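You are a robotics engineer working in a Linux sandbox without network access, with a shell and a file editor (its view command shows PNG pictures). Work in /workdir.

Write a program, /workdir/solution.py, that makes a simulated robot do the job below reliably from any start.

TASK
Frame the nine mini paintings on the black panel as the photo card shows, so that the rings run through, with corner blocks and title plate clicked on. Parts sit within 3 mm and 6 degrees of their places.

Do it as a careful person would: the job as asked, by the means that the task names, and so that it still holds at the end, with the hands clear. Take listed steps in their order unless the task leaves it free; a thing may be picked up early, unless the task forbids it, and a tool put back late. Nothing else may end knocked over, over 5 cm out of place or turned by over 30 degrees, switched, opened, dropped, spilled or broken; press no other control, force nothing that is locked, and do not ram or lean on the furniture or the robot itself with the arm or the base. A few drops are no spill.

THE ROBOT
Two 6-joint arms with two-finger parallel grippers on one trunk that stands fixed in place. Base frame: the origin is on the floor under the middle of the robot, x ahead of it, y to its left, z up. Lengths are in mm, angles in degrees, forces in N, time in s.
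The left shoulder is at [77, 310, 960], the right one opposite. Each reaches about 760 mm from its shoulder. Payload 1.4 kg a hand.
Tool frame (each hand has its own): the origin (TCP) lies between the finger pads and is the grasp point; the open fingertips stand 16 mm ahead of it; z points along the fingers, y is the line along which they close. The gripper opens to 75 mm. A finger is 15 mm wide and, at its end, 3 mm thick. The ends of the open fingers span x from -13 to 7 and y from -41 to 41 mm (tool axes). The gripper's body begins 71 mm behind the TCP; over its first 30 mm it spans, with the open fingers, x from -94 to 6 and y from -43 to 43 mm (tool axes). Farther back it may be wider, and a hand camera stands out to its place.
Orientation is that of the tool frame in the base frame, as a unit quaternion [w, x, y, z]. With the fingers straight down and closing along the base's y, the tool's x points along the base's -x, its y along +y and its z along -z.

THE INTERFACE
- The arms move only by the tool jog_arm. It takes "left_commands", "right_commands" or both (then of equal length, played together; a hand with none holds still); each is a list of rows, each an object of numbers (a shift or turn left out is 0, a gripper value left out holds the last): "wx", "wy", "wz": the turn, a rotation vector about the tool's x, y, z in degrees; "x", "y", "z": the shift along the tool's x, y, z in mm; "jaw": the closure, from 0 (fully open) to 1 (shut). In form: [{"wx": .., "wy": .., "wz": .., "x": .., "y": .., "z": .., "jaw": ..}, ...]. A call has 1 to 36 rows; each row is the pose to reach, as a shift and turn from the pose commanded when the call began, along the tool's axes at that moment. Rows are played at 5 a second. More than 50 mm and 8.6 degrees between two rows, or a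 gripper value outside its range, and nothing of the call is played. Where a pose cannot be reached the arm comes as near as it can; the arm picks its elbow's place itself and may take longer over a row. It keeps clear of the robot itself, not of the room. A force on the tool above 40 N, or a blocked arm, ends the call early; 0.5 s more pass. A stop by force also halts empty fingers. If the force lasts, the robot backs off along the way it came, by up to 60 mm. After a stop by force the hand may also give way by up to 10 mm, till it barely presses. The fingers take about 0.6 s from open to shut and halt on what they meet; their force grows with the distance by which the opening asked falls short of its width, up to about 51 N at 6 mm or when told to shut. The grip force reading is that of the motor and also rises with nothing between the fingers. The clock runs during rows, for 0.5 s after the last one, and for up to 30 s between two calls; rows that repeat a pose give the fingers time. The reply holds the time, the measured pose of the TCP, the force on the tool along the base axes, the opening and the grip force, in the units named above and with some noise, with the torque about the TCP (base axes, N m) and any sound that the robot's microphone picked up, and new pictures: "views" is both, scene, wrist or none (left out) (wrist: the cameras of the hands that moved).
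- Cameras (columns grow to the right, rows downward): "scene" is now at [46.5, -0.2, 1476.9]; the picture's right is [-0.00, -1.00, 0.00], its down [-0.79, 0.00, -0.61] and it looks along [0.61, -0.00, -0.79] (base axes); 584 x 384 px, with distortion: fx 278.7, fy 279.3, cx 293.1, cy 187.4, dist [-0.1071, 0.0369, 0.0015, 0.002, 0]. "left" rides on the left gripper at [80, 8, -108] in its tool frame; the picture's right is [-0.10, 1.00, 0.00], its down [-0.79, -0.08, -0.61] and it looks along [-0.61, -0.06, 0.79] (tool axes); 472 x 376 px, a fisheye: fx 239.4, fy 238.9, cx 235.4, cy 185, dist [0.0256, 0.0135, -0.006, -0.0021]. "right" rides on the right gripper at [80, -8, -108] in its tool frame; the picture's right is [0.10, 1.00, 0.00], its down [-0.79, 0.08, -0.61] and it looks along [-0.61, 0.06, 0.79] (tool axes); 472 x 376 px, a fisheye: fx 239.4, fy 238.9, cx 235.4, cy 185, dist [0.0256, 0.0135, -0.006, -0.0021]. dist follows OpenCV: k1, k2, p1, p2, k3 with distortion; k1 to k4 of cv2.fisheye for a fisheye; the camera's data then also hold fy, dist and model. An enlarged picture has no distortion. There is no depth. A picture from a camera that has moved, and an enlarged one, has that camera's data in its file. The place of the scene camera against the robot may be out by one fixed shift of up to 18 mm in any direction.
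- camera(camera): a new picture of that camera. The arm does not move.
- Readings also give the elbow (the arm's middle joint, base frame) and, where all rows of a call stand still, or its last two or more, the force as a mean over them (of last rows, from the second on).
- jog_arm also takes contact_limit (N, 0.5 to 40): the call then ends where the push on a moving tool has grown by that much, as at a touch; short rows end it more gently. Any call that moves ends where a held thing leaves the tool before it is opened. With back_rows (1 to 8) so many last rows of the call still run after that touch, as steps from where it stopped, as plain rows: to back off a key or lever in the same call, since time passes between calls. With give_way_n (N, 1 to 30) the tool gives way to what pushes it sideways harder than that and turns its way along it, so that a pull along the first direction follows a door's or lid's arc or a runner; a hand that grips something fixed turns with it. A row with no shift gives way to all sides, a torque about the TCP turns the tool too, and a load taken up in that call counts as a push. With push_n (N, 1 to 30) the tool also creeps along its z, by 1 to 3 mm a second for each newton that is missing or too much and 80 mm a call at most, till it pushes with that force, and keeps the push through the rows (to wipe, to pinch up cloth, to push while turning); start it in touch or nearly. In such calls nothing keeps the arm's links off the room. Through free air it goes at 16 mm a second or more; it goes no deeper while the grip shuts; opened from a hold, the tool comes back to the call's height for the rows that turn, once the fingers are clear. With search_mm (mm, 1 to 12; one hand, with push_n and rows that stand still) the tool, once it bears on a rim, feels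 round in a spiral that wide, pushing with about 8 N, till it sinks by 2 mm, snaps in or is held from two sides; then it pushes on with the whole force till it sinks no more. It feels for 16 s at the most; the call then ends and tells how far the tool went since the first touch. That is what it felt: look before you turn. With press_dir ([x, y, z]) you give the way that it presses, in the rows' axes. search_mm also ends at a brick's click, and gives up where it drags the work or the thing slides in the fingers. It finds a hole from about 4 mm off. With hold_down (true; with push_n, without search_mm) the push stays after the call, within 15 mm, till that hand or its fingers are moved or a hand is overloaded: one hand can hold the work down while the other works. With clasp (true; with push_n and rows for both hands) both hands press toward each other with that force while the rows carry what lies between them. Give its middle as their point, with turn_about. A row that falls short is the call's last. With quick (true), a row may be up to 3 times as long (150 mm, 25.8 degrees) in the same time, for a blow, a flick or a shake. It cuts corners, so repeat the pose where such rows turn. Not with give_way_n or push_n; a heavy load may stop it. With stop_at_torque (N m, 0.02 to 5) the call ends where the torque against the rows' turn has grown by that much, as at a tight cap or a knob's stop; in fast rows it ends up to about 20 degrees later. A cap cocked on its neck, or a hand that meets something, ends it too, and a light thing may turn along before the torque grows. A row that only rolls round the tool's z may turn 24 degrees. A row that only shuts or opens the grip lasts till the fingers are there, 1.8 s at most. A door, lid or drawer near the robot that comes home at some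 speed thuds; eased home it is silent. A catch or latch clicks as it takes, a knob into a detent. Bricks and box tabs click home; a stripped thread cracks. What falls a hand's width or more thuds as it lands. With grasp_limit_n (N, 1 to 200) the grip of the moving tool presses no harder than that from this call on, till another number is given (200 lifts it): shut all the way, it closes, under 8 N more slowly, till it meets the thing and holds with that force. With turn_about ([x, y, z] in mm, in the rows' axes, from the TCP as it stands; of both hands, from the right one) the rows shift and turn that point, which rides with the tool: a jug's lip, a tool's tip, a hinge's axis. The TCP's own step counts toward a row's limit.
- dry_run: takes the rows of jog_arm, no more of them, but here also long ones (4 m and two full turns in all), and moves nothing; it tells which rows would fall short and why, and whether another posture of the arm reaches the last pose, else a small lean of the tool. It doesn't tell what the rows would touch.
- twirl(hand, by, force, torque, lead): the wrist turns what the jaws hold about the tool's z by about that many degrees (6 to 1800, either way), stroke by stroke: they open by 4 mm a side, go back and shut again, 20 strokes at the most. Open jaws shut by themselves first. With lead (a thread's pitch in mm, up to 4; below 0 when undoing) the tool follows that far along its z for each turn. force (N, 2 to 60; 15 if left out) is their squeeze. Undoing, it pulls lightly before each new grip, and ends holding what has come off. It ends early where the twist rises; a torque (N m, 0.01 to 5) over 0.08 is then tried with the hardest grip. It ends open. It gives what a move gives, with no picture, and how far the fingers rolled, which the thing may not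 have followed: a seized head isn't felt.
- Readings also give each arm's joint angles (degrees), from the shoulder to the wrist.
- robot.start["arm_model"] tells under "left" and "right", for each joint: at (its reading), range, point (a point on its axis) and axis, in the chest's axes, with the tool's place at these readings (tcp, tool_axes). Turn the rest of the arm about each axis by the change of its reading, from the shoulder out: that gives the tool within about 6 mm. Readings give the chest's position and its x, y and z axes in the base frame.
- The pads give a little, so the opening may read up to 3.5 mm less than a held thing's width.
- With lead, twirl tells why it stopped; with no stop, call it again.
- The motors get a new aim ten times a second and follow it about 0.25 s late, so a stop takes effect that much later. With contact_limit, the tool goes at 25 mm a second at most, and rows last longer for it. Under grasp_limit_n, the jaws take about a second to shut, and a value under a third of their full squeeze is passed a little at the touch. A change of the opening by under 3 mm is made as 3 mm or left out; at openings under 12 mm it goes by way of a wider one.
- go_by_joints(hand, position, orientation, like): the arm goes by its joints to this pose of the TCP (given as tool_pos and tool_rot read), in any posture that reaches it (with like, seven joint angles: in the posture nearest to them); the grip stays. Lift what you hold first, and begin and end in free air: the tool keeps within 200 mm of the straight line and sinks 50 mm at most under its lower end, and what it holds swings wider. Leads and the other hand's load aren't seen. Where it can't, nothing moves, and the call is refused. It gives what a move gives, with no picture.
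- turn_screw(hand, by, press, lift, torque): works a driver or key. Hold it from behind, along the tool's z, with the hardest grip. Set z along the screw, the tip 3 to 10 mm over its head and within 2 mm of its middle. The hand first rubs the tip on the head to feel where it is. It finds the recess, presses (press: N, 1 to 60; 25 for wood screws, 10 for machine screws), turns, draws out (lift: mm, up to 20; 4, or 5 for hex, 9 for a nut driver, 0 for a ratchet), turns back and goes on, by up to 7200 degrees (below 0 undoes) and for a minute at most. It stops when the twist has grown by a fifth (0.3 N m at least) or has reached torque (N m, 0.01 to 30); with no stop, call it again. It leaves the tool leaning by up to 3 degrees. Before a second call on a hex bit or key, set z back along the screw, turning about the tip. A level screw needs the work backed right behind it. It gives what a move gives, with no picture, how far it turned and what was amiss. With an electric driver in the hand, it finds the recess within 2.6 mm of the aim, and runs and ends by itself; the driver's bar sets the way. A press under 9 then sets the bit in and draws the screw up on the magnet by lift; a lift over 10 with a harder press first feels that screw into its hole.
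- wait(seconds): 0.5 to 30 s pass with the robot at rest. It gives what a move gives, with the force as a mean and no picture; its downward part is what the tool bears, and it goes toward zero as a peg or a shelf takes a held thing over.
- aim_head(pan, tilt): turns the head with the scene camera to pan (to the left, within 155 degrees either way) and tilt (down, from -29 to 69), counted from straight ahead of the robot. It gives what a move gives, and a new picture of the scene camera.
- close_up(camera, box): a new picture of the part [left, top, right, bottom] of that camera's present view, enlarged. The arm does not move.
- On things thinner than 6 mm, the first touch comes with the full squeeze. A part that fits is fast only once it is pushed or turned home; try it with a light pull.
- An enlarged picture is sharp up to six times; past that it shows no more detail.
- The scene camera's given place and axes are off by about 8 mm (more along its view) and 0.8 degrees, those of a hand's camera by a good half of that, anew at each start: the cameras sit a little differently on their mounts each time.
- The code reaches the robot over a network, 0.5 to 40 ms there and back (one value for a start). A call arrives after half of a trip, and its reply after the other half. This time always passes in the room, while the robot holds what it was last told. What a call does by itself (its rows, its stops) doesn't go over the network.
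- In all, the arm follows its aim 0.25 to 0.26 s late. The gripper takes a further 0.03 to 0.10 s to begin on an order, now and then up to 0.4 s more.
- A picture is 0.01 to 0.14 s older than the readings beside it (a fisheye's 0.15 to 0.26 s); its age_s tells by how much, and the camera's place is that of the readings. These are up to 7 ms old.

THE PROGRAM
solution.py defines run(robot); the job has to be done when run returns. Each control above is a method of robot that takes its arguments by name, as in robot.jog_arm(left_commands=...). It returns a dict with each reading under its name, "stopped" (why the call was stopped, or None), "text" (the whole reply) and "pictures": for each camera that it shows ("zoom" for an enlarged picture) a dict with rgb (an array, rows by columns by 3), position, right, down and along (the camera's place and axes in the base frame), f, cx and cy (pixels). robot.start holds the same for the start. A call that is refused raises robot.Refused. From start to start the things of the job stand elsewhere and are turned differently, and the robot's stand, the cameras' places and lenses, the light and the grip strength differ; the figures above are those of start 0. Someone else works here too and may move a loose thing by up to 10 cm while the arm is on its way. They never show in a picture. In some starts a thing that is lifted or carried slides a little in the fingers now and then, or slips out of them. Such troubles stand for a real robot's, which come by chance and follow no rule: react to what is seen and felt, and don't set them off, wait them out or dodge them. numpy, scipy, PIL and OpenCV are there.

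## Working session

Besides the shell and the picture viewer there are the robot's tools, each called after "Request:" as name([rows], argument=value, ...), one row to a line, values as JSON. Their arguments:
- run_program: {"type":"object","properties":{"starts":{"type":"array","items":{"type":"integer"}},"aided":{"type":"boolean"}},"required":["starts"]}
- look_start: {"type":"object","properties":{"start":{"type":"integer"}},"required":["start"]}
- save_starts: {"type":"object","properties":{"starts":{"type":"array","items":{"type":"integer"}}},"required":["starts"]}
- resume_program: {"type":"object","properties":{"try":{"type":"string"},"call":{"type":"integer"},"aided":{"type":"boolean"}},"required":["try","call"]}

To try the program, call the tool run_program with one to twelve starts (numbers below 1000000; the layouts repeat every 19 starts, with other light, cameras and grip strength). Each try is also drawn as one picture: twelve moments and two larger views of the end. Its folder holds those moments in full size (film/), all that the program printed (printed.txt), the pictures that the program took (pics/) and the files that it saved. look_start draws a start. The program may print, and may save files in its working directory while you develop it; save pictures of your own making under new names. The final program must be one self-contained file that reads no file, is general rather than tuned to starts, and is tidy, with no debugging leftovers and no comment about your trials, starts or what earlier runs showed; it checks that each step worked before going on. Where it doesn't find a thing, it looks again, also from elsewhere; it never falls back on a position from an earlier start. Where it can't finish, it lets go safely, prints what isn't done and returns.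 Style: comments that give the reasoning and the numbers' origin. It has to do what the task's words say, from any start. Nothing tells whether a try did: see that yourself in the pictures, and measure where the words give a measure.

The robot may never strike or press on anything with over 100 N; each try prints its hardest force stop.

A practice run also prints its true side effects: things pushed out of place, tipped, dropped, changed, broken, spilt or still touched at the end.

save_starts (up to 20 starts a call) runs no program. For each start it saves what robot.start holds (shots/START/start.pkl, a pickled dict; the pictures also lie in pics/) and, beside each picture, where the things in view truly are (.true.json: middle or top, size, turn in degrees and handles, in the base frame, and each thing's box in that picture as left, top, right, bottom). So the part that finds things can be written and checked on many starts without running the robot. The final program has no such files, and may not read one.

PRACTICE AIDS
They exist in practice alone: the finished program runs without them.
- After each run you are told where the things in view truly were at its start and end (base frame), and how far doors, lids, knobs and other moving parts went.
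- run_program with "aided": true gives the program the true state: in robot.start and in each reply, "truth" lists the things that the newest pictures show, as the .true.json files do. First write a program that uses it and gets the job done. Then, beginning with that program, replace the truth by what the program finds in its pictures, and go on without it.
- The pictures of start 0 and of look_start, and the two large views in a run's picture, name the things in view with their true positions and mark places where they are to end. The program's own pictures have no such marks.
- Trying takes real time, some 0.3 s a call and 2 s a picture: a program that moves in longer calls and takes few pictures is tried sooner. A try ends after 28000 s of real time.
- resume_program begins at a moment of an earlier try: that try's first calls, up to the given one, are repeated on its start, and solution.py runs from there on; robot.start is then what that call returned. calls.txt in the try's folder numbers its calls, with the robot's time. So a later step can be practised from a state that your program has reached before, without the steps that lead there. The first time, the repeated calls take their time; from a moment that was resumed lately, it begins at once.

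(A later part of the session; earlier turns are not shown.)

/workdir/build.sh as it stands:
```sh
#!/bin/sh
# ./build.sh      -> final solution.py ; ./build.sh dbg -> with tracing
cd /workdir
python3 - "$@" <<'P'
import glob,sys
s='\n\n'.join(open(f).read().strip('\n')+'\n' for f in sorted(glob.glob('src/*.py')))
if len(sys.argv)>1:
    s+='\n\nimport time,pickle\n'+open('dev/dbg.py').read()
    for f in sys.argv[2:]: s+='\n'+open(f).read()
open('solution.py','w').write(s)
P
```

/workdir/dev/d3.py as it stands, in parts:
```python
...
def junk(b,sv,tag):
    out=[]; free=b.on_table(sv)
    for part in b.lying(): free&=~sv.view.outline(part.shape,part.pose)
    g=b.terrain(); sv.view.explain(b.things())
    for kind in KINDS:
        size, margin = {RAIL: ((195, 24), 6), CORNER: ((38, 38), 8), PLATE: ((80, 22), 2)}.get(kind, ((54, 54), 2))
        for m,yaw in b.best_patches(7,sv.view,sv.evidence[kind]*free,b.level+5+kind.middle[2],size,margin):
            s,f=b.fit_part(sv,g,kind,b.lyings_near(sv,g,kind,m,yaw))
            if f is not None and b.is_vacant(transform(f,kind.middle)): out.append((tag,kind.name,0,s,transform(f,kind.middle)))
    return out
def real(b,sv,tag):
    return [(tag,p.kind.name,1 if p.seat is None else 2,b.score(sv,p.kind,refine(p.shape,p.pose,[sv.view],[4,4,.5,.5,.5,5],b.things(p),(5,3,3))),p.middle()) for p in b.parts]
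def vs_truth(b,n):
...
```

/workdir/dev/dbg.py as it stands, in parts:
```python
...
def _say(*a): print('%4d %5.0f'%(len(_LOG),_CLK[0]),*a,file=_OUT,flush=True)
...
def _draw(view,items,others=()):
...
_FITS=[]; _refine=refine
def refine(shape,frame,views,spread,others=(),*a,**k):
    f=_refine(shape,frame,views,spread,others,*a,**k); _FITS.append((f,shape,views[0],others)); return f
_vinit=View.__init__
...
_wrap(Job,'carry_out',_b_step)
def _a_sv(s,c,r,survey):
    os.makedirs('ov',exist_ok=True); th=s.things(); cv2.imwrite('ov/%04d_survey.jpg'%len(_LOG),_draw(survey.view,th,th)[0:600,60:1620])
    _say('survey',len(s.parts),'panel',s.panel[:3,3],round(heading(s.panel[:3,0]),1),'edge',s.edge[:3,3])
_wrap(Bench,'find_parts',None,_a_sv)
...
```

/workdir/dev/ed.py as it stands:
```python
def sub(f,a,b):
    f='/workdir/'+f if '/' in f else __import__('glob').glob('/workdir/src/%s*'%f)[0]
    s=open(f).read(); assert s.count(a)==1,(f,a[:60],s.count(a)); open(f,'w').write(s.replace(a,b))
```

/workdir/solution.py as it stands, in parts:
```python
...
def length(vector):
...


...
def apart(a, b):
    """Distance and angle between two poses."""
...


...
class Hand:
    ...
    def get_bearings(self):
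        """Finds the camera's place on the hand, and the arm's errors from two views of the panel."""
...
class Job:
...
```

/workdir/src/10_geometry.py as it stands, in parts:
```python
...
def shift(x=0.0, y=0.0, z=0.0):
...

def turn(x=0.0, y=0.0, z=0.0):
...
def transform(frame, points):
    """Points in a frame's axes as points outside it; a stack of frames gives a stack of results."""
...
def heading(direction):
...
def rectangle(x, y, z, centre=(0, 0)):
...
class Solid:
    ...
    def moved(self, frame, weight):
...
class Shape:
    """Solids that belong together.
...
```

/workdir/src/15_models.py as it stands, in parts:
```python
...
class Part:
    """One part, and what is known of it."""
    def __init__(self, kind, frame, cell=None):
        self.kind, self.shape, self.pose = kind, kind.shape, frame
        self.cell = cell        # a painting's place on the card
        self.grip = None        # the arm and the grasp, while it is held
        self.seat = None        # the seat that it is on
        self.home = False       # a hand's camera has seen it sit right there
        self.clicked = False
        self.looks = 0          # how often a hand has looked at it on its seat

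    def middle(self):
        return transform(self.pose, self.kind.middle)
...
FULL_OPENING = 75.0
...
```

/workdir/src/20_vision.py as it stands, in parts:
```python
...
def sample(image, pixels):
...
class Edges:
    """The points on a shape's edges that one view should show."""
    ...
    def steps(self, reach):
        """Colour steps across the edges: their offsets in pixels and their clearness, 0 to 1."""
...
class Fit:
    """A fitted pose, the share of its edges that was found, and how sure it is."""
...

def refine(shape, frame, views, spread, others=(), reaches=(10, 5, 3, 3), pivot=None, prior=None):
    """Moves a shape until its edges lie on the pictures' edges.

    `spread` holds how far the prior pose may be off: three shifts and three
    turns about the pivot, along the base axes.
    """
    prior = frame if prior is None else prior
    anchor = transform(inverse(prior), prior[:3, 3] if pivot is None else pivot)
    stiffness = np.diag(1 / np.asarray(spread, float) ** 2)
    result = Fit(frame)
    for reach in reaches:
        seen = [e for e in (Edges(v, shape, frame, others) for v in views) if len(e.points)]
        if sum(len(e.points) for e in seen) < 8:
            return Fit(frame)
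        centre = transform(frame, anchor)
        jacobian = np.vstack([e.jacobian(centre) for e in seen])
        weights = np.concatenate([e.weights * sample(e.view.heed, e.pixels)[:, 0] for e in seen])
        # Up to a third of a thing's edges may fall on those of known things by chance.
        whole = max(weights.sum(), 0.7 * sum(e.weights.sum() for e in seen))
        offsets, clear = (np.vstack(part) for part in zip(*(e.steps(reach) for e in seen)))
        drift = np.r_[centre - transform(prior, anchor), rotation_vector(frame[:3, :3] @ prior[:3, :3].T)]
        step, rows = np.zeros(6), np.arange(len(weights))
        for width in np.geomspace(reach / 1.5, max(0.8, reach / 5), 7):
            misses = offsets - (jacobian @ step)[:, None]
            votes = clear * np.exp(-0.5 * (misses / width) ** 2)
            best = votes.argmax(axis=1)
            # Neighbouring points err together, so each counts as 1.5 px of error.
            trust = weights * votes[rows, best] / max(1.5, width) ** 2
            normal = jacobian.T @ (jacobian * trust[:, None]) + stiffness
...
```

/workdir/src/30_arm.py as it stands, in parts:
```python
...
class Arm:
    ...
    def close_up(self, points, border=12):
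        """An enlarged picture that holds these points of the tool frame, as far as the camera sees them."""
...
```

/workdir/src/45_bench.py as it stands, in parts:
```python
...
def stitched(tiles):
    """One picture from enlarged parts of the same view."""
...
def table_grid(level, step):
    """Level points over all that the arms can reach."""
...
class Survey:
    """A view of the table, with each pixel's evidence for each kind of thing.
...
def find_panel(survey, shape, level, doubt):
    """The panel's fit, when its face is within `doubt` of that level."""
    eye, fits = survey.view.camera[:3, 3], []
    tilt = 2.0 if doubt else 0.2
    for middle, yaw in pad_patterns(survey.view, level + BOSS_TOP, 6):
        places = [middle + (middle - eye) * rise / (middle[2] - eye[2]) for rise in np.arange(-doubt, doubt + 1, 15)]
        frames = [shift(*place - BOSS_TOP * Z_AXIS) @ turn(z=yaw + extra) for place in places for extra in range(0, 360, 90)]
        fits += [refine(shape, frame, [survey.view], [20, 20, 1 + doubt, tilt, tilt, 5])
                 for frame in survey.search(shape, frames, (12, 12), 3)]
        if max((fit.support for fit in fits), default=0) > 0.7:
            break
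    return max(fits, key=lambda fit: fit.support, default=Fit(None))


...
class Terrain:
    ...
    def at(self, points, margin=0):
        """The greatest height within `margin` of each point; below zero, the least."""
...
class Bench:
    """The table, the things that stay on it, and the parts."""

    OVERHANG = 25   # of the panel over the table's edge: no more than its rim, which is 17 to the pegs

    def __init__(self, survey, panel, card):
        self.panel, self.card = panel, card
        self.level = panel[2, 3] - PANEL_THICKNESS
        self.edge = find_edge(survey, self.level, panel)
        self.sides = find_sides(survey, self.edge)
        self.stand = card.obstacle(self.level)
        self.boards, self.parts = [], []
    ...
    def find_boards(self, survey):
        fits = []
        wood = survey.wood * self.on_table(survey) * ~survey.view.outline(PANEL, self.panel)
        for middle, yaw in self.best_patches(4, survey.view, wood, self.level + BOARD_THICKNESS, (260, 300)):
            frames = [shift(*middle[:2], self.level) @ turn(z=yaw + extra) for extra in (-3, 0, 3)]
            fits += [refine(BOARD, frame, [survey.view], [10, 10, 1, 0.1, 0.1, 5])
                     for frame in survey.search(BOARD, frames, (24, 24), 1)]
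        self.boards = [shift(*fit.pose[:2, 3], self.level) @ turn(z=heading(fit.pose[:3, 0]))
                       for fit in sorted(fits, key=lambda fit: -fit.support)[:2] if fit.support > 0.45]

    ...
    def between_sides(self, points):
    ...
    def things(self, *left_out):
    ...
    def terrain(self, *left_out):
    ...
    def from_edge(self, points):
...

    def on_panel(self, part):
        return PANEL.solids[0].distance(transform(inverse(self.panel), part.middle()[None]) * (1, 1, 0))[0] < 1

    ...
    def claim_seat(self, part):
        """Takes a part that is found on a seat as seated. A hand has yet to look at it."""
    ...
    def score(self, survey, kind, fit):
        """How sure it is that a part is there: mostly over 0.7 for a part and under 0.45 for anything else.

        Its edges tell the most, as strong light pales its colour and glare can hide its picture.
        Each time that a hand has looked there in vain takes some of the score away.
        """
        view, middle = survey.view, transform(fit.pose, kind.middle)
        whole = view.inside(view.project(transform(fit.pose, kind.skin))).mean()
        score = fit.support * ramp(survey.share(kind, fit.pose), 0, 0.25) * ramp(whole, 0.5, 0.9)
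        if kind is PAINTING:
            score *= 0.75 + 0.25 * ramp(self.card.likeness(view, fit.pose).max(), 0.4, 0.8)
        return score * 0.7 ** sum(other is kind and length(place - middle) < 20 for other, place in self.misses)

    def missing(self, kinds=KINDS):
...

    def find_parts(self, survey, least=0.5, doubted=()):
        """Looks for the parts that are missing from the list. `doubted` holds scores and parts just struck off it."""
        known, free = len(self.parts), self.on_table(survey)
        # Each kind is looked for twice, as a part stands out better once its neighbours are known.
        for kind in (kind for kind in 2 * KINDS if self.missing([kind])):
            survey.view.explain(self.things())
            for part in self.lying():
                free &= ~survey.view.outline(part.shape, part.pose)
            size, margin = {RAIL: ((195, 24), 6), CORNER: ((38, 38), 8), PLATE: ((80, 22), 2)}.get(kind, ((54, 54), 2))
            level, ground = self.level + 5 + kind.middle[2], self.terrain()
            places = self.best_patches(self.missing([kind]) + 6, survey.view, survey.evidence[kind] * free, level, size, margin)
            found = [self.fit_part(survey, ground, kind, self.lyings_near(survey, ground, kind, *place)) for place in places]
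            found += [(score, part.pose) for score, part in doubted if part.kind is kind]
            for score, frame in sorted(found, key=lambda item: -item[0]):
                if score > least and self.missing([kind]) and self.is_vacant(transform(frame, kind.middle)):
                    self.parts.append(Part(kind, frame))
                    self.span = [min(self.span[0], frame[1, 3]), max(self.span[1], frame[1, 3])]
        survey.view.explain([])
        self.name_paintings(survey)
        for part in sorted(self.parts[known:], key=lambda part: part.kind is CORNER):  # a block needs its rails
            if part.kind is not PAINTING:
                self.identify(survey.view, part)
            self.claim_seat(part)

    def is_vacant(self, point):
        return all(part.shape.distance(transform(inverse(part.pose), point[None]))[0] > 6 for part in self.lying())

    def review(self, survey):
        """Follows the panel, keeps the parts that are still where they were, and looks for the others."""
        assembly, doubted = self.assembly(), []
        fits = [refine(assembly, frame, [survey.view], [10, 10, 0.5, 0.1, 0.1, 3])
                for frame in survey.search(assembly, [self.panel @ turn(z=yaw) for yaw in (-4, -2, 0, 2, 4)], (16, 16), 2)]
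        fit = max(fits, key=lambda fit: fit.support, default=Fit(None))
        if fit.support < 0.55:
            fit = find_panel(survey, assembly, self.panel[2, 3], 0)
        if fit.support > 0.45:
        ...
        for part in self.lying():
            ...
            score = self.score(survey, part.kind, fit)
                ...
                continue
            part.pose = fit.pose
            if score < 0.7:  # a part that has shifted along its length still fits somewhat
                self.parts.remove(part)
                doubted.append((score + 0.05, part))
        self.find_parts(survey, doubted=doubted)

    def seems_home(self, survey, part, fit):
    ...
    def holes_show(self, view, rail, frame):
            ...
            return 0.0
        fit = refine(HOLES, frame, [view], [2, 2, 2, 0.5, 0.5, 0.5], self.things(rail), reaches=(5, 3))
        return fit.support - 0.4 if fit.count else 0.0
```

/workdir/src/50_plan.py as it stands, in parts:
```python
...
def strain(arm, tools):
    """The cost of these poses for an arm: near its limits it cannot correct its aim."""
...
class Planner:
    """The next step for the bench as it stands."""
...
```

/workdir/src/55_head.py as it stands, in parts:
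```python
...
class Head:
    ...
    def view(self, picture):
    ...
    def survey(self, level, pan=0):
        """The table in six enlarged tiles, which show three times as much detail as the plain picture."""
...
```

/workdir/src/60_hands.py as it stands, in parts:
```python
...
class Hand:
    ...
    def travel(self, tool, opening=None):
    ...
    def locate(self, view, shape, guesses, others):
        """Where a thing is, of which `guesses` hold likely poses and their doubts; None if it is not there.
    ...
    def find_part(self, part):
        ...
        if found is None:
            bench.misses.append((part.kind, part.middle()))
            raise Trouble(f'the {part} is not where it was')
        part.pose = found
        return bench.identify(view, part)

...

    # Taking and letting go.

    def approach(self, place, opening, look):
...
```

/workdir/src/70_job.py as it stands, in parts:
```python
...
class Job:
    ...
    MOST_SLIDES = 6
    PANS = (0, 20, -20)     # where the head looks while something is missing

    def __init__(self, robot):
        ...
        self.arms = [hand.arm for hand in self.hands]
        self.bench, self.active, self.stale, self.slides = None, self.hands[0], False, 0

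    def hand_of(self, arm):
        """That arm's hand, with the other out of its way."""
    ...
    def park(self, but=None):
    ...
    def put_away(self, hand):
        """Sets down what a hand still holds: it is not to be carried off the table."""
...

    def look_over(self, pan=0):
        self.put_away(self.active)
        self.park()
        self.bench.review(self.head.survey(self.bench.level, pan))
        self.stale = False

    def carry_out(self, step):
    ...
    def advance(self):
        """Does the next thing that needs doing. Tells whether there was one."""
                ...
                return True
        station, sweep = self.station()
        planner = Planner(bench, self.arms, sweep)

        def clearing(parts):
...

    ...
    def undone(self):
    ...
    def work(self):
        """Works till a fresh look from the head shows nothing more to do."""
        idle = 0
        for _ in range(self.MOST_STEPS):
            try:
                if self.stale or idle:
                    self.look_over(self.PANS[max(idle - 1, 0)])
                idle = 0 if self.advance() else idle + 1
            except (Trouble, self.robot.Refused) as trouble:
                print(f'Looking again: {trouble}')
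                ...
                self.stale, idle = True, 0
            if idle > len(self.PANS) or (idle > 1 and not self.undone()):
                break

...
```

```bash
cd /workdir/dev && cat ../src/50_plan.py
```

```text
# ----------------------------------------------------------------------------
# Planning: which hand takes a part how, and where it has to be set down on
# the way. Costs are in rough units of risk; a fresh grip costs REGRIP.
# ----------------------------------------------------------------------------

REGRIP = 4.0
HOVER = 40.0            # a hand has to reach this far above each grip, too
LEANS = np.arange(-40, 56, 5)
CORNER_DROP = 4.0       # a corner block is let go this high, as the fingertips come down on the rails


class Grasp:
    """A tool pose in a thing's frame. A lean above zero lowers the camera."""

    def __init__(self, frame, width, lean, cost=0.0, fit_to_seat=True):
        self.frame, self.width, self.lean, self.cost, self.fit_to_seat = frame, width, lean, cost, fit_to_seat


def pinch(height, depth, floor, lean):
    """The tool with its tips `depth` past a point on the z axis, but no lower than `floor`."""
    sin, cos = abs(math.sin(math.radians(lean))), math.cos(math.radians(lean))
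    half = (FINGER_FRONT - FINGER[-1][1]) / 2
    if cos > 0.3:
        depth = min(depth, (height - floor - half * sin) / cos)
    return shift(z=height) @ turn(y=180 - lean) @ shift(half - FINGER_FRONT, 0, depth - FINGER_TIP)


def all_grasps():
    """Grips across the middle for exact work, and off the middle for things at the end of the reach."""
    grasps = {kind: [] for kind in KINDS}
    for lean in LEANS:
        for yaw, (offset, floor, cost) in itertools.product((0, 90, 180, 270), ((0, 4, 0), (0, 9, 2), (-16, 4, 2))):
            frame = turn(z=yaw) @ shift(offset) @ pinch(9.5, 7, floor, lean)
            grasps[PAINTING].append(Grasp(frame, 50, lean, cost, offset == 0))
        for yaw, offset in itertools.product((0, 180), (0, -26, 26)):
            frame = turn(z=yaw) @ shift(offset) @ pinch(7.5, 5, 2.5, lean)
            grasps[PLATE].append(Grasp(frame, 22, lean, abs(offset) / 12, offset == 0))
        # 25 mm off the middle of a rail, its near end comes into the camera's view.
        for yaw, offset in itertools.product((0, 180), (-80, -55, -25, 15, 55, 80)):
            frame = turn(z=yaw) @ shift(offset) @ pinch(19, 6, 10, lean)
            cost = abs(offset + 25) / 50 + (offset / 60) ** 2
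            grasps[RAIL].append(Grasp(frame, 20, lean, cost))
            if abs(lean) <= 30 and lean % 10 == 0:  # for a rail on its side, or upside down
                along = turn(z=yaw) @ shift(offset)
                sideways = shift(z=13) @ turn(x=-90) @ along @ pinch(6, 4, 0.5, lean)
                grasps[RAIL] += [Grasp(sideways, 26, lean, cost, False),
                                 Grasp(turn(x=180) @ along @ pinch(-4, 5, -10, lean), 20, lean, cost, False)]
    for lean, yaw in itertools.product(range(-175, 181, 5), (0, 90, 180, 270)):
        if lean % 10 == 0 or abs(lean) < 60:
            grasps[CORNER].append(Grasp(turn(z=yaw) @ pinch(30.75, 9, 0, lean), 34, lean, 0, False))
        if -15 <= lean <= 35:  # the camera sees the stem, and the tips stay high enough over the rails
            grasps[CORNER].append(Grasp(turn(z=yaw) @ pinch(30.75, 9, 22.5, lean), 34, lean, 0.1))
        if 30 <= lean < 60:
            grasps[CORNER].append(Grasp(turn(z=yaw) @ shift(-10) @ pinch(30.75, 9, 0, lean), 34, lean, 1.5, False))
    return grasps


GRASPS = all_grasps()


@functools.lru_cache(maxsize=None)
def hand_points(opening):
    """The fingers' ends, whose place is well known, and the rest of the hand."""
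    points = gripper_points(opening)
    return points[points[:, 2] > -30], points[points[:, 2] <= -30]


def clear_of(terrain, tools, opening, margin):
    """Whether the hand can come down to these poses. Its body needs more room than its tips."""
    tips, body = (transform(tools, points) for points in hand_points(round(opening)))
    return (terrain.gap(tips, margin) > 0) & (terrain.gap(body, 3 + 3 * margin) > 4 * margin)


def crowding(terrain, tools, width):
    """Nothing where 8 mm are free beside each finger, too much where there are not even 3."""
    return np.where(clear_of(terrain, tools, width + 6, 1), 1.2 * ~clear_of(terrain, tools, width + 16, 3), np.inf)


def angles_to(tools, other):
    return np.degrees(np.arccos(np.clip(((tools[..., :3, :3] * other[:3, :3]).sum(axis=(-1, -2)) - 1) / 2, -1, 1)))


def strain(arm, tools):
    """The cost of these poses for an arm: near its limits it cannot correct its aim."""
    read = shift(*-arm.errors[10:13]) @ tools
    room = np.minimum(Posture(arm.base, read).room, Posture(arm.base, shift(z=HOVER) @ read).room + 2)
    lean = np.degrees(np.arccos(np.clip(-tools[..., 2, 2], -1, 1)))
    costs = np.where(room < 3, np.inf, np.maximum(14 - room, 0) ** 2 / 40 + (lean / 30) ** 2)
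    for failure in arm.failures:  # what has failed is not the first choice again
        near = np.linalg.norm(tools[..., :2, 3] - failure[:2, 3], axis=-1) < 25
        costs = costs + near * (0.7 + 1.5 * (angles_to(tools, failure) < 15))
    return costs


def grasp_costs(arms, terrain, frame, grasps):
    """The cost of each grasp on a thing at this pose, one row for each arm."""
    tools = frame @ np.array([grasp.frame for grasp in grasps])
    costs = np.array([strain(arm, tools) for arm in arms])
    widths = np.array([grasp.width for grasp in grasps])
    for width in set(widths):
        some = np.flatnonzero((widths == width) & (costs < np.inf).any(axis=0))
        costs[:, some] += crowding(terrain, tools[some], width)
    return costs


class Step:
    """One pick and put, or one nudge. The goal is given in the panel's frame if it is a seat."""

    def __init__(self, cost, part, arm=None, grasp=None, goal=None, seat=None, rest=None, push=None):
        self.cost, self.part, self.arm, self.grasp = cost, part, arm, grasp
        self.goal, self.seat, self.rest, self.push = goal, seat, rest, push


class Spots:
    """Level places with room around them, and the ways to set one part down there."""

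    def __init__(self, arms, bench, part, kept_free):
        kind, self.arms, self.grasps = part.kind, arms, GRASPS[part.kind]
        self.terrain, taken = bench.terrain(part), Terrain(bench.things(part) + kept_free, bench.level)
        places = table_grid(0, 35).reshape(-1, 3)
        places = places[bench.within(places, 45) & (places[:, 0] < 640)]
        self.held, self.rest, risks = [], [], []
        for (held, rest), yaw in itertools.product(kind.drops, range(0, 360, 30)):
            room = 0 if np.allclose(held, rest) else 2.5  # for the finger under a part that is to tip over
            held, rest = (self.grounded(kind, turn(z=yaw) @ frame) for frame in (held, rest))
            points = places[:, None] + transform(held, kind.skin[::3])
            level = taken.at(points, -6).min(axis=1)
            fine = ((taken.at(points, 9).max(axis=1) < level + 0.5) & (level < bench.level + BOARD_THICKNESS + 0.5)
                    & bench.within(points, 12).all(axis=1))
            for (x, y, _), z in zip(places[fine], level[fine]):
                self.held.append(shift(x, y, z + room) @ held)
                self.rest.append(shift(x, y, z) @ rest)
                # Tipping over is less sure than setting down, and by the edge a slip ends on the floor.
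                risks.append(REGRIP * (2 if room else 1) + max(110 - bench.from_edge(self.rest[-1][:3, 3]), 0) / 30)
        self.risks = np.float32(risks)
        self.put, self.take = (self.rough_costs(frames) for frames in (self.held, self.rest))
        self.checked = set()

    @staticmethod
    def grounded(kind, frame):
        frame = frame @ shift(*-kind.middle)
        return shift(z=-transform(frame, kind.skin)[:, 2].min()) @ frame

    def rough_costs(self, frames):
        """Costs by place, arm and grasp, with only the table top in the way."""
        grips = np.array([grasp.frame for grasp in self.grasps])
        bodies = np.array([transform(grasp.frame, hand_points(grasp.width + 6)[1]) for grasp in self.grasps])
        costs = np.full((len(frames), len(self.arms), len(grips)), np.inf, np.float32)
        for tilt, indices in itertools.groupby(range(len(frames)), lambda index: tuple(frames[index][2, :3].round(3))):
            some, able = np.array(list(indices)), np.flatnonzero((bodies @ tilt).min(axis=1) > -20)
            for chunk in np.array_split(some, 1 + len(some) // 400):
                tools = np.array([frames[index] for index in chunk])[:, None] @ grips[able]
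                for row, arm in enumerate(self.arms):
                    costs[chunk[:, None], row, able] = strain(arm, tools)
        return costs

    def check(self, index):
        """Puts the true costs of a place in for its rough ones. Tells whether that was done before."""
        if index in self.checked:
            return True
        self.checked.add(index)
        self.put[index], self.take[index] = (grasp_costs(self.arms, self.terrain, frames[index], self.grasps)
                                             for frames in (self.held, self.rest))
        return False

    def route(self, first, last, stops):
        """The cheapest way with this many stops: its cost, and its first arm, grasp and place.

        `first` and `last` hold the costs of taking the part and of seating it, by arm and
        grasp. Without `last` the way ends at its last stop.
        """
        own = np.array([grasp.cost for grasp in self.grasps], np.float32)
        while self.held:
            ahead, choices = last, []
            for _ in range(stops):
                takes = self.take + own + (0 if ahead is None else np.float32(ahead))
                takes = takes.reshape(len(takes), -1)
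                onward = self.put + (takes.min(axis=1) + self.risks)[:, None, None]
                ahead = onward.min(axis=0)
                choices.append((onward.argmin(axis=0), takes.argmin(axis=1)))
            total = first + ahead
            grip, places = total.argmin(), []
            if total.min() == np.inf:
                break
            for place_for, grip_for in reversed(choices):
                places.append(place_for.flat[grip])
                grip = grip_for[places[-1]]
            if all([self.check(place) for place in places]):
                return (total.min(), *np.unravel_index(total.argmin(), total.shape), places[0])
        return np.inf, 0, 0, None


class Nudge:
    """A stroke of the shut fingers that moves a part along the table. With a pivot it swings the part."""

    PRESS = 10.0    # sent this much too low, the leaning hand presses with about 3 N

    def __init__(self, tools, way, press, pivot, cost):
        self.tools, self.way, self.press, self.pivot, self.cost = np.array(tools), way, press, pivot, cost
        self.lever = None if pivot is None else np.cross(self.tools[0, :3] @ (0, 0, FINGER_TIP, 1) - pivot, way)[2]
        self.longest = 120 if pivot is None else int(min(120, 0.8 * abs(self.lever)))

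    def motion(self, distance):
        if self.pivot is None:
            return shift(*self.way * distance)
        return turn_about((0, 0, math.degrees(distance / self.lever)), self.pivot)


def nudges(part, bearing, terrain):
    """The strokes for fingers that lean along this bearing.

    Rolled a quarter turn, the camera is clear of the table at any lean, and the hand
    reaches 60 mm farther than it can grip. It draws a part by pressing on its far top
    edge, which also keeps it from toppling, or a flat one by pressing on its top. A long
    part is swung by drawing or pushing one of its ends.
    """
    ahead, aside, _ = rotation((0, 0, bearing)).T
    points, middle = transform(part.pose, part.kind.skin), part.middle()
    across = (points - middle) @ aside
    lengthy = part.kind in (RAIL, PLATE) and np.ptp(across) > 0.8 * part.kind.size[0]
    for share in (0, -0.42, 0.42, -0.25, 0.25) if lengthy else [0]:
        line = share * np.ptp(across)
        under = points[np.abs(across - line) < 8]
        under = under + np.outer(line - (under - middle) @ aside, aside)
        near = under[(under @ ahead).argmin()]
        pivot = points[(across * share).argmin()] if share else None
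        hooks, tops, pokes = [], [], []
        for lean, roll in itertools.product(range(20, 66, 5), (-90, 90)):
            axes = turn(z=bearing) @ turn(y=180 - lean)

            def placed(point, thickness, back):
                return shift(*point) @ axes @ shift(-thickness, 0, back - FINGER_TIP) @ turn(z=roll)

            # A finger is 2.9 mm thick at its tip and tapers by 9 degrees, so 4.2 mm at 8 mm behind it.
            if lean >= 40:
                hooks.append(placed(under[(under @ (axes @ turn(y=-9))[:3, 0]).argmin()], 4.2, 8))
                tops.append(placed((*(near + 14 * ahead)[:2], under[:, 2].max()), 2.9, 0))
            pokes.append(placed((*(near - 10 * ahead)[:2], terrain.at(near) + 2.5), 2.9, 0))
        if abs(share) != 0.25:
            yield Nudge(hooks, -ahead, Nudge.PRESS, pivot, 0)
        if part.kind is PAINTING:
            yield Nudge(tops, -ahead, Nudge.PRESS, pivot, 2)
        if part.kind is not CORNER:
            yield Nudge(pokes, ahead, 0, pivot, 1)


class Planner:
    """The next step for the bench as it stands."""

    def __init__(self, bench, arms, sweep=None):
        self.bench, self.arms, self.kept_free = bench, arms, [(sweep, np.eye(4))] if sweep else []
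        self.seatings = {}
        # Seats are judged with the frame finished, so that the order of the work blocks none.
        beside = [(part.shape, part.pose) for part in bench.lying() if not bench.on_panel(part)]
        seated = [(kind.shape, bench.panel @ seat) for kind in KINDS for seat in kind.seats]
        self.finished = Terrain(bench.fixtures() + beside + seated, bench.level)

    def takings(self, part):
        """The costs of taking a part, by arm and grasp. One that is held has only the grip that it has."""
        grasps = GRASPS[part.kind]
        if part.grip:
            return np.array([[0 if (arm, grasp) == part.grip else np.inf for grasp in grasps] for arm in self.arms])
        return grasp_costs(self.arms, self.bench.terrain(part), part.pose, grasps) + [grasp.cost for grasp in grasps]

    def seating(self, kind, seat):
        """The ways in which a part fits this seat: (costs by arm and grasp, seat, pose)."""
        if (kind, seat) not in self.seatings:
            grasps, lift = GRASPS[kind], shift(z=CORNER_DROP if kind is CORNER else 0)
            # The lower the camera, the flatter it sees the seat.
            extra = [(grasp.lean / (20 if grasp.lean > 0 else 35)) ** 2 if grasp.fit_to_seat and -25 <= grasp.lean <= 35
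                     else np.inf for grasp in grasps]
            frames = [kind.seats[seat] @ turn(z=yaw) for yaw in range(0, 360, kind.same)]
            self.seatings[kind, seat] = [
                (grasp_costs(self.arms, self.finished, lift @ self.bench.panel @ frame, grasps) + extra, seat, frame)
                for frame in frames]
        return self.seatings[kind, seat]

    def endings(self, part, seats):
        return [way for seat in seats for way in self.seating(part.kind, seat)]

    def direct(self, part, seats):
        """The best way to bring a part to one of these seats with one grip."""
        first, best = self.takings(part), Step(np.inf, part)
        for last, seat, frame in self.endings(part, seats):
            total = first + last
            if total.min() < best.cost:
                arm, grasp = np.unravel_index(total.argmin(), total.shape)
                best = Step(total.min(), part, self.arms[arm], GRASPS[part.kind][grasp], frame, seat)
        return best

    def staged(self, part, seats=()):
        """The first step of the best way by places on the table: to one of these seats, or only aside."""
        first, best, aside = self.takings(part), Step(np.inf, part), not seats
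        last = None if aside else np.min([costs for costs, _, _ in self.endings(part, seats)], axis=0)
        if first.min() < np.inf and (aside or last.min() < np.inf):
            spots = Spots(self.arms, self.bench, part, self.kept_free)
            for stops in (1,) if aside else (1, 2, 3):
                if first.min() + stops * REGRIP < best.cost:
                    cost, arm, grasp, place = spots.route(first, last, stops)
                    if cost < best.cost:
                        best = Step(cost, part, self.arms[arm], GRASPS[part.kind][grasp],
                                    spots.held[place], rest=spots.rest[place])
        return best

    def awkwardness(self, part, terrain, frame):
        """The cost of the best grip on a part at this pose. Where there is none, it grows with the reach that lacks."""
        grasps = GRASPS[part.kind]
        costs = grasp_costs(self.arms, terrain, frame, grasps) + [grasp.cost for grasp in grasps]
        tools = frame @ np.array([grasp.frame for grasp in grasps])
        room = max(Posture(arm.base, tools[tools[:, 2, 2] < -0.75]).room.max() for arm in self.arms)
        return min(costs.min(), 15 + max(3 - room, 0) / 2)

    def nudged(self, part):
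        """The best way to move a part along the table to where it can be gripped, or nearer to that."""
        terrain, points = self.bench.terrain(part), transform(part.pose, part.kind.skin)
        best, now = Step(np.inf, part), self.awkwardness(part, terrain, part.pose)
        ground = terrain.at(points).max() + 1
        for nudge in (nudge for bearing in range(-120, 121, 15) for nudge in nudges(part, bearing, terrain)):
            costs = np.array([strain(arm, nudge.tools) for arm in self.arms])
            for distance in range(0, nudge.longest + 1, 10):
                tools, motion = shift(*nudge.way * distance) @ nudge.tools, nudge.motion(distance)
                able = clear_of(terrain, tools, 0, 1) & np.isfinite([strain(arm, tools) for arm in self.arms])
                costs, moved = np.where(able, costs, np.inf), transform(motion, points)
                if (costs.min() >= best.cost or terrain.at(moved, min(distance // 10, 3)).max() > ground
                        or self.bench.from_edge(moved).min() < 20):
                    break
                then = self.awkwardness(part, terrain, motion @ part.pose)
                cost = costs.min() + nudge.cost + then + distance / 60
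                if then < now - 1 and cost < best.cost:
                    arm, index = np.unravel_index(costs.argmin(), costs.shape)
                    best = Step(cost, part, self.arms[arm], Grasp(inverse(part.pose) @ nudge.tools[index], 0, 0),
                                rest=motion @ part.pose, push=(nudge.way * distance, nudge.press))
        return best

    def next_step(self, parts, seats_for, aside=False, limit=np.inf):
        """The cheapest pick and put for one of these parts, or None. The easy ones go first and make room."""
        for step in sorted((self.direct(part, seats_for(part)) for part in parts), key=lambda step: step.cost):
            seats = seats_for(step.part)
            if step.cost > REGRIP + 1 and (seats or aside):
                step = min(step, self.staged(step.part, () if aside else seats), key=lambda step: step.cost)
            if step.cost < limit:
                return step
        return None

    def next_nudge(self, parts):
        step = min(map(self.nudged, parts), key=lambda step: step.cost, default=None)
        return step if step and step.cost < np.inf else None
```

```bash
cd /workdir/dev && python3 - <<'E'
from ed import sub
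import re,glob
sub('20',"def refine(shape, frame, views, spread,","def refine(shape, frame, view, spread,")
sub('20',"until its edges lie on the pictures' edges","until its edges lie on the picture's edges")
sub('20',"""        seen = [e for e in (Edges(v, shape, frame, others) for v in views) if len(e.points)]
        if sum(len(e.points) for e in seen) < 8:
            return Fit(frame)
        centre = transform(frame, anchor)
        jacobian = np.vstack([e.jacobian(centre) for e in seen])
        weights = np.concatenate([e.weights * sample(e.view.heed, e.pixels)[:, 0] for e in seen])
        # Up to a third of a thing's edges may fall on those of known things by chance.
        whole = max(weights.sum(), 0.7 * sum(e.weights.sum() for e in seen))
        offsets, clear = (np.vstack(part) for part in zip(*(e.steps(reach) for e in seen)))
""","""        edges, centre = Edges(view, shape, frame, others), transform(frame, anchor)
        if len(edges.points) < 8:
            return Fit(frame)
        jacobian, (offsets, clear) = edges.jacobian(centre), edges.steps(reach)
        weights = edges.weights * sample(view.heed, edges.pixels)[:, 0]
        # Up to a third of a thing's edges may fall on those of known things by chance.
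        whole = max(weights.sum(), 0.7 * edges.weights.sum())
""")
for f in glob.glob('../src/*.py')+['d3.py']:
    s=open(f).read(); t=s.replace(', [survey.view], ',', survey.view, ').replace(', [view], ',', view, ').replace(',[sv.view],',',sv.view,')
    if t!=s: open(f,'w').write(t)
sub('dev/dbg.py',"def refine(shape,frame,views,spread,others=(),*a,**k):\n    f=_refine(shape,frame,views,spread,others,*a,**k); _FITS.append((f,shape,views[0],others)); return f",
 "def refine(shape,frame,view,spread,others=(),*a,**k):\n    f=_refine(shape,frame,view,spread,others,*a,**k); _FITS.append((f,shape,view,others)); return f")
sub('dev/dbg.py',"""def _a_sv(s,c,r,survey):
    os.makedirs('ov',exist_ok=True); th=s.things(); cv2.imwrite('ov/%04d_survey.jpg'%len(_LOG),_draw(survey.view,th,th)[0:600,60:1620])
    _say('survey',len(s.parts),""","""def _a_sv(s,c,r,survey,*a,**k):
    os.makedirs('ov',exist_ok=True); th=s.things(); im=_draw(survey.view,th,th); cv2.imwrite('ov/%04d_survey.jpg'%len(_LOG),im[0:600,60:1620] if im.shape[1]>1500 else im); _FITS.clear()
    _say('survey',len(s.parts),'new',[str(p) for p in r or []] if len(r or [])<6 else len(r),""")

sub('15',"        self.looks = 0          # how often a hand has looked at it on its seat\n",
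 "        self.looks = 0          # how often a hand has looked at it on its seat\n        self.unseen = False     # only a hand's camera has been able to find it\n")

sub('45',"""    def find_parts(self, survey, least=0.5, doubted=()):
        \"\"\"Looks for the parts that are missing from the list. `doubted` holds scores and parts just struck off it.\"\"\"
""","""    def find_parts(self, survey, least=LIKELY, doubted=()):
        \"\"\"Adds missing parts to the list, and gives them. `doubted` holds scores and parts just struck off it.\"\"\"
""")
sub('45',"""            self.claim_seat(part)

    def is_vacant""","""            self.claim_seat(part)
        return self.parts[known:]

    def is_vacant""")
sub('45',"""    OVERHANG = 25   # of""","""    SURE, LIKELY, POSSIBLE = 0.7, 0.62, 0.45    # scores of fits: most parts are over the first, chance edges under the second
    OVERHANG = 25   # of""")
sub('45',"""        \"\"\"How sure it is that a part is there: mostly over 0.7 for a part and under 0.45 for anything else.
""","""        \"\"\"How sure it is that a part is there, from 0 to 1.
""")
sub('45',"    def review(self, survey):","    def review(self, survey, least):")
sub('45',"""            part.pose = fit.pose
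            if score < 0.7:  # a part that has shifted along its length still fits somewhat
                self.parts.remove(part)
                doubted.append((score + 0.05, part))
        self.find_parts(survey, doubted=doubted)
""","""            if score > self.SURE:
                part.pose = fit.pose
            elif not part.unseen:  # one that has shifted along its length still fits somewhat, so it is sought anew
                self.parts.remove(part)
                doubted.append((score + 0.05, Part(part.kind, fit.pose)))
        self.find_parts(survey, least, doubted)
""")
sub('45',"""    def on_panel(self, part):""","""    def bare_places(self):
        places = table_grid(self.level, 8).reshape(-1, 3)
        return places[(self.terrain().at(places, 15) < self.level + 1) & self.between_sides(places)
                      & (self.from_edge(places) > 15) & (self.from_edge(places) < 550)]

    def on_panel(self, part):""")

sub('60',"""            bench.misses.append((part.kind, part.middle()))
""","""            bench.misses.append((part.kind, part.middle()))
            part.unseen = False
""")
sub('60',"""    # Taking and letting go.
""","""    def survey(self, target):
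        \"\"\"The table round a target from 380 mm away, in the upper half of the picture, where the fingers are not.\"\"\"
        arm, bench = self.arm, self.bench
        tools = np.array([shift(*target) @ turn(z=heading(target - arm.base) + yaw) @ turn(y=180 - lean)
                          @ shift(40, 0, -275) for yaw in (-30, 0, 30) for lean in range(0, 41, 10)])
        self.travel(tools[strain(arm, tools).argmin()], FULL_OPENING)
        picture = stitched([arm.close_up(transform(arm.mount, rectangle(80, 80, 100, (x, -45))), 0) for x in (-38, 38)])
        known = [solid.moved(shift(*-target) @ frame, solid.weight) for shape, frame in bench.things()
                 if shape is not bench.stand[0] for solid in shape.solids]
        self.locate(arm.view(picture), Shape(*known), [(shift(*target), self.PANEL_DOUBT)], ())
        return Survey(arm.view(picture), bench.bare_places())

    # Taking and letting go.
""")

sub('70',"""    PANS = (0, 20, -20)     # where the head looks while something is missing
""","""    MOST_SEARCHES = 5
    # Where the hands look for what the head does not see: mm from the table's edge and from the robot's middle.
    SEARCHED = [(depth, side * width) for side in (1, -1) for depth, width in ((130, 450), (400, 450), (400, 150), (130, 150))]
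""")
sub('70',"""        self.bench, self.active, self.stale, self.slides = None, self.hands[0], False, 0
""","""        self.bench, self.active = None, self.hands[0]
        self.stale = False      # things may have moved since the head last looked
        self.slides = self.searches = 0
        self.lost = 0           # how many parts the last search has left missing
""")
sub('70',"""    def look_over(self, pan=0):
        self.put_away(self.active)
        self.park()
        self.bench.review(self.head.survey(self.bench.level, pan))
        self.stale = False
""","""    def look_over(self, least):
        self.put_away(self.active)
        self.park()
        self.bench.review(self.head.survey(self.bench.level), least)
        self.stale, self.lost = False, min(self.lost, self.bench.missing())

    def search(self):
        \"\"\"Glare or the card can hide a part from the head, but hardly from the hands' cameras as well.\"\"\"
        bench = self.bench
        self.searches += 1
        for depth, y in self.SEARCHED:
            if bench.missing():
                target = transform(bench.edge, (depth, y - bench.edge[1, 3], 0))
                for part in bench.find_parts(self.hand_of(self.arms[y < 0]).survey(target)):
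                    part.unseen = True
        self.lost = bench.missing()
""")
sub('70',"""        station, sweep = self.station()
        planner = Planner(bench, self.arms, sweep)
""","""        if bench.missing() > self.lost and self.searches < self.MOST_SEARCHES:
            self.search()
            return True
        station, sweep = self.station()
        planner = Planner(bench, self.arms, sweep)
""")
sub('70',"""        idle = 0
        for _ in range(self.MOST_STEPS):
            try:
                if self.stale or idle:
                    self.look_over(self.PANS[max(idle - 1, 0)])
                idle = 0 if self.advance() else idle + 1
""","""        idle, long_shots = 0, 3
        for _ in range(self.MOST_STEPS):
            try:
                if idle == 2 and long_shots:  # all else is done, so a faint fit is worth a look and a new search
                    long_shots, self.lost = long_shots - 1, 0
                    self.look_over(Bench.POSSIBLE)
                elif self.stale or idle:
                    self.look_over(Bench.LIKELY)
                idle = 0 if self.advance() else idle + 1
""")
sub('70',"if idle > len(self.PANS) or (idle > 1 and not self.undone()):","if idle > 2 or (idle > 1 and not self.undone()):")
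E
grep -n "\[view\]\|survey.view\]" ../src/*.py; sed -n '/def work/,/def clear_hands/p' ../src/70_job.py
```

```text
    def work(self):
        """Works till a fresh look from the head shows nothing more to do."""
        idle, long_shots = 0, 3
        for _ in range(self.MOST_STEPS):
            try:
                if idle == 2 and long_shots:  # all else is done, so a faint fit is worth a look and a new search
                    long_shots, self.lost = long_shots - 1, 0
                    self.look_over(Bench.POSSIBLE)
                elif self.stale or idle:
                    self.look_over(Bench.LIKELY)
                idle = 0 if self.advance() else idle + 1
            except (Trouble, self.robot.Refused) as trouble:
                print(f'Looking again: {trouble}')
                self.active.arm.note_failure()
                self.stale, idle = True, 0
            if idle > 2 or (idle > 1 and not self.undone()):
                break

    def clear_hands(self):
```

```bash
cd /workdir/dev && python3 - <<'E'
from ed import sub
sub('45',"doubted.append((score + 0.05, Part(part.kind, fit.pose)))","doubted.append((part.kind, score + 0.05, fit.pose))")
sub('45',"found += [(score, part.pose) for score, part in doubted if part.kind is kind]","found += [(score, frame) for other, score, frame in doubted if other is kind]")
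sub('45',"`doubted` holds scores and parts just struck off it.","`doubted` holds the fits of those just struck off it.")
sub('45',"return score * 0.7 ** sum(","return score * 0.85 ** sum(")
E
cat > x3.py <<'E'
def _work(s):
    b=s.bench
    for h in s.hands: s.hand_of(h.arm).get_bearings()
    old=list(b.parts); b.parts=[]; views=[]
    _o=Hand.survey
    def sv(h,t):
        r=_o(h,t); v=r.view
        views.append(dict(image=cv2.imencode('.png',v.image.astype(np.uint8))[1],f=v.f,centre=v.centre,camera=v.camera,target=t)); return r
    Hand.survey=sv
    s.search()
    pickle.dump(dict(views=views,panel=b.panel,edge=b.edge,boards=b.boards,level=b.level,span=list(b.span),sides=b.sides,stand=(b.stand[0].solids[0].rings,b.stand[1]),misses=[],
       parts=[dict(kind=p.kind.name,pose=p.pose,cell=p.cell,seat=p.seat,home=p.home,clicked=p.clicked,looks=p.looks) for p in old]),open('views.pkl','wb'))
    for p in old:
        q=min((q for q in b.parts if q.kind is p.kind),key=lambda q:length(q.middle()-p.middle()),default=None)
        print(p,p.middle().round(),'-',q,q and (q.middle()-p.middle()).round(),q and round(apart(p.pose,q.pose)[1]))
    print(len(old),len(b.parts))
Job.work=_work
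E
cd .. && ./build.sh dbg dev/x3.py && python3 -c "import ast;ast.parse(open('solution.py').read())"
```

```text
(no output)
```

Request:
run_program(starts=[42,57])

```text
start 42: the program crashed; ended at 77 s after 42 calls; force stops 0; side effects: none; picture: runs/022_start42/film.png
truly, at the start (base frame, mm): backing panel middle [568.0, -60.0, 754.0], turned -90.0 degrees; mini painting middle [370.0, -18.0, 748.0], turned -153.0 degrees; mini painting middle [521.0, 111.0, 755.0], turned 12.0 degrees; mini painting middle [416.0, 229.0, 757.0], turned -163.0 degrees; mini painting middle [620.0, 396.0, 754.0], turned 12.0 degrees; mini painting middle [576.0, 241.0, 757.0], turned 107.0 degrees; mini painting middle [391.0, 407.0, 753.0], turned 31.0 degrees; mini painting middle [500.0, 474.0, 748.0], turned 32.0 degrees; mini painting middle [355.0, 116.0, 755.0], turned 141.0 degrees; mini painting middle [503.0, 217.0, 757.0], turned -95.0 degrees; frame rail middle [428.0, -207.0, 750.0], turned -180.0 degrees; frame rail middle [603.0, -304.0, 762.0], turned -175.0 degrees; frame rail middle [520.0, -353.0, 762.0], turned 1.0 degrees; frame rail middle [521.0, -403.0, 762.0], turned 1.0 degrees; corner block middle [494.0, -599.0, 757.0], turned -38.0 degrees; corner block middle [390.0, -281.0, 766.0], turned -28.0 degrees
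truly, at the end (base frame, mm): backing panel middle [568.0, -60.0, 754.0], turned -90.0 degrees; mini painting middle [370.0, -18.0, 748.0], turned -153.0 degrees; mini painting middle [521.0, 111.0, 755.0], turned 12.0 degrees; mini painting middle [416.0, 229.0, 757.0], turned -163.0 degrees; mini painting middle [620.0, 396.0, 754.0], turned 12.0 degrees; mini painting middle [576.0, 241.0, 757.0], turned 107.0 degrees; mini painting middle [391.0, 407.0, 753.0], turned 31.0 degrees; mini painting middle [500.0, 474.0, 748.0], turned 32.0 degrees; mini painting middle [355.0, 116.0, 755.0], turned 141.0 degrees; mini painting middle [503.0, 217.0, 757.0], turned -95.0 degrees; frame rail middle [428.0, -207.0, 750.0], turned -180.0 degrees; frame rail middle [603.0, -304.0, 762.0], turned -175.0 degrees; frame rail middle [520.0, -353.0, 762.0], turned 1.0 degrees; frame rail middle [521.0, -403.0, 762.0], turned 1.0 degrees; corner block middle [494.0, -599.0, 757.0], turned -38.0 degrees; corner block middle [390.0, -281.0, 766.0], turned -28.0 degrees
Traceback (most recent call last):
  File "solution.py", line 2680, in run
    try: _run(Rec(robot))
         ~~~~^^^^^^^^^^^^
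  File "solution.py", line 2588, in run
    Job(robot).run()
    ~~~~~~~~~~~~~~^^
  File "solution.py", line 2581, in run
    self.work()
    ~~~~~~~~~^^
  File "solution.py", line 2694, in _work
    s.search()
    ~~~~~~~~^^
  File "solution.py", line 2449, in search
    for part in bench.find_parts(self.hand_of(self.arms[y < 0]).survey(target)):
                ~~~~~~~~~~~~~~~~^^^^^^^^^^^^^^^^^^^^^^^^^^^^^^^^^^^^^^^^^^^^^^^
  File "solution.py", line 2630, in f
    try: r=old(s,*a,**k); return r
           ~~~^^^^^^^^^^
  File "solution.py", line 1438, in find_parts
    found = [self.fit_part(survey, ground, kind, self.lyings_near(survey, ground, kind, *place)) for place in places]
             ~~~~~~~~~~~~~^^^^^^^^^^^^^^^^^^^^^^^^^^^^^^^^^^^^^^^^^^^^^^^^^^^^^^^^^^^^^^^^^^^^^^
  File "solution.py", line 1408, in fit_part
    fits.append((self.score(survey, kind, fit), fit.pose))
                 ~~~~~~~~~~^^^^^^^^^^^^^^^^^^^
  File "solution.py", line 1421, in score
    score *= 0.75 + 0.25 * ramp(self.card.likeness(view, fit.pose).max(), 0.4, 0.8)
                                ~~~~~~~~~~~~~~~~~~^^^^^^^^^^^^^^^^
  File "solution.py", line 1018, in likeness
    face = self.rings(view, frame @ shift(z=PAINTING.size[2]))
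  File "solution.py", line 1009, in rings
    colours = view.flat(frame, 44, 44, 2)
  File "solution.py", line 513, in flat
    return sample(cv2.GaussianBlur(self.image, (0, 0), blur), pixels)
                  ~~~~~~~~~~~~~~~~^^^^^^^^^^^^^^^^^^^^^^^^^^
cv2.error: std::bad_alloc

start 57: the program crashed; ended at 104 s after 47 calls; force stops 0; side effects: none; picture: runs/022_start57/film.png
truly, at the start (base frame, mm): backing panel middle [564.0, -52.0, 754.0], turned -93.0 degrees; mini painting middle [498.0, 155.0, 757.0], turned 92.0 degrees; mini painting middle [605.0, 151.0, 757.0], turned 171.0 degrees; mini painting middle [364.0, 80.0, 748.0], turned 19.0 degrees; mini painting middle [399.0, 412.0, 753.0], turned 79.0 degrees; mini painting middle [628.0, 452.0, 748.0], turned -38.0 degrees; mini painting middle [329.0, 413.0, 753.0], turned 95.0 degrees; mini painting middle [345.0, 180.0, 757.0], turned -164.0 degrees; mini painting middle [513.0, 349.0, 757.0], turned 178.0 degrees; mini painting middle [533.0, 270.0, 757.0], turned 5.0 degrees; frame rail middle [547.0, -236.0, 762.0], turned 1.0 degrees; frame rail middle [547.0, -286.0, 762.0], turned 1.0 degrees; frame rail middle [487.0, -338.0, 762.0], turned 174.0 degrees; frame rail middle [548.0, -386.0, 762.0], turned 1.0 degrees; corner block middle [671.0, -551.0, 757.0], turned 65.0 degrees; corner block middle [341.0, -368.0, 755.0], turned 91.0 degrees
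truly, at the end (base frame, mm): backing panel middle [564.0, -52.0, 754.0], turned -93.0 degrees; mini painting middle [498.0, 155.0, 757.0], turned 92.0 degrees; mini painting middle [605.0, 151.0, 757.0], turned 171.0 degrees; mini painting middle [364.0, 80.0, 748.0], turned 19.0 degrees; mini painting middle [399.0, 412.0, 753.0], turned 79.0 degrees; mini painting middle [628.0, 452.0, 748.0], turned -38.0 degrees; mini painting middle [329.0, 413.0, 753.0], turned 95.0 degrees; mini painting middle [345.0, 180.0, 757.0], turned -164.0 degrees; mini painting middle [513.0, 349.0, 757.0], turned 178.0 degrees; mini painting middle [533.0, 270.0, 757.0], turned 5.0 degrees; frame rail middle [547.0, -236.0, 762.0], turned 1.0 degrees; frame rail middle [547.0, -286.0, 762.0], turned 1.0 degrees; frame rail middle [487.0, -338.0, 762.0], turned 174.0 degrees; frame rail middle [548.0, -386.0, 762.0], turned 1.0 degrees; corner block middle [671.0, -551.0, 757.0], turned 65.0 degrees; corner block middle [341.0, -368.0, 755.0], turned 91.0 degrees
Traceback (most recent call last):
  File "solution.py", line 2680, in run
    try: _run(Rec(robot))
         ~~~~^^^^^^^^^^^^
  File "solution.py", line 2588, in run
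    Job(robot).run()
    ~~~~~~~~~~~~~~^^
  File "solution.py", line 2581, in run
    self.work()
    ~~~~~~~~~^^
  File "solution.py", line 2694, in _work
    s.search()
    ~~~~~~~~^^
  File "solution.py", line 2449, in search
    for part in bench.find_parts(self.hand_of(self.arms[y < 0]).survey(target)):
                ~~~~~~~~~~~~~~~~^^^^^^^^^^^^^^^^^^^^^^^^^^^^^^^^^^^^^^^^^^^^^^^
  File "solution.py", line 2630, in f
    try: r=old(s,*a,**k); return r
           ~~~^^^^^^^^^^
  File "solution.py", line 1438, in find_parts
    found = [self.fit_part(survey, ground, kind, self.lyings_near(survey, ground, kind, *place)) for place in places]
             ~~~~~~~~~~~~~^^^^^^^^^^^^^^^^^^^^^^^^^^^^^^^^^^^^^^^^^^^^^^^^^^^^^^^^^^^^^^^^^^^^^^
  File "solution.py", line 1408, in fit_part
    fits.append((self.score(survey, kind, fit), fit.pose))
                 ~~~~~~~~~~^^^^^^^^^^^^^^^^^^^
  File "solution.py", line 1421, in score
    score *= 0.75 + 0.25 * ramp(self.card.likeness(view, fit.pose).max(), 0.4, 0.8)
                                ~~~~~~~~~~~~~~~~~~^^^^^^^^^^^^^^^^
  File "solution.py", line 1018, in likeness
    face = self.rings(view, frame @ shift(z=PAINTING.size[2]))
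  File "solution.py", line 1009, in rings
    colours = view.flat(frame, 44, 44, 2)
  File "solution.py", line 513, in flat
    return sample(cv2.GaussianBlur(self.image, (0, 0), blur), pixels)
                  ~~~~~~~~~~~~~~~~^^^^^^^^^^^^^^^^^^^^^^^^^^
cv2.error: std::bad_alloc
```

```bash
cd /workdir/dev && python3 - <<'E'
from ed import sub
sub('20',"blur = max(0.4 * length(pixels[0, 1] - pixels[0, 0]), 0.3)","blur = np.clip(0.4 * length(pixels[0, 1] - pixels[0, 0]), 0.3, 10)")
E
cat > x3.py <<'E'
def _work(s):
    b=s.bench
    for h in s.hands: s.hand_of(h.arm).get_bearings()
    old=list(b.parts); b.parts=[]; views=[]
    for depth,y in s.SEARCHED:
        t=transform(b.edge,(depth,y-b.edge[1,3],0)); h=s.hand_of(s.arms[y<0]); v=h.survey(t).view
        views.append(dict(image=cv2.imencode('.png',v.image.astype(np.uint8))[1],f=v.f,centre=v.centre,camera=v.camera,target=t,mount=h.arm.mount))
    pickle.dump(dict(views=views,panel=b.panel,edge=b.edge,boards=b.boards,level=b.level,span=list(b.span),sides=b.sides,stand=(b.stand[0].solids[0].rings,b.stand[1]),misses=[],card=dict(b.card.__dict__),
       parts=[dict(kind=p.kind.name,pose=p.pose,cell=p.cell,seat=p.seat,home=p.home,clicked=p.clicked,looks=p.looks) for p in old]),open('views.pkl','wb'))
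Job.work=_work
E
cd .. && ./build.sh dbg dev/x3.py
```

```text
(no output)
```

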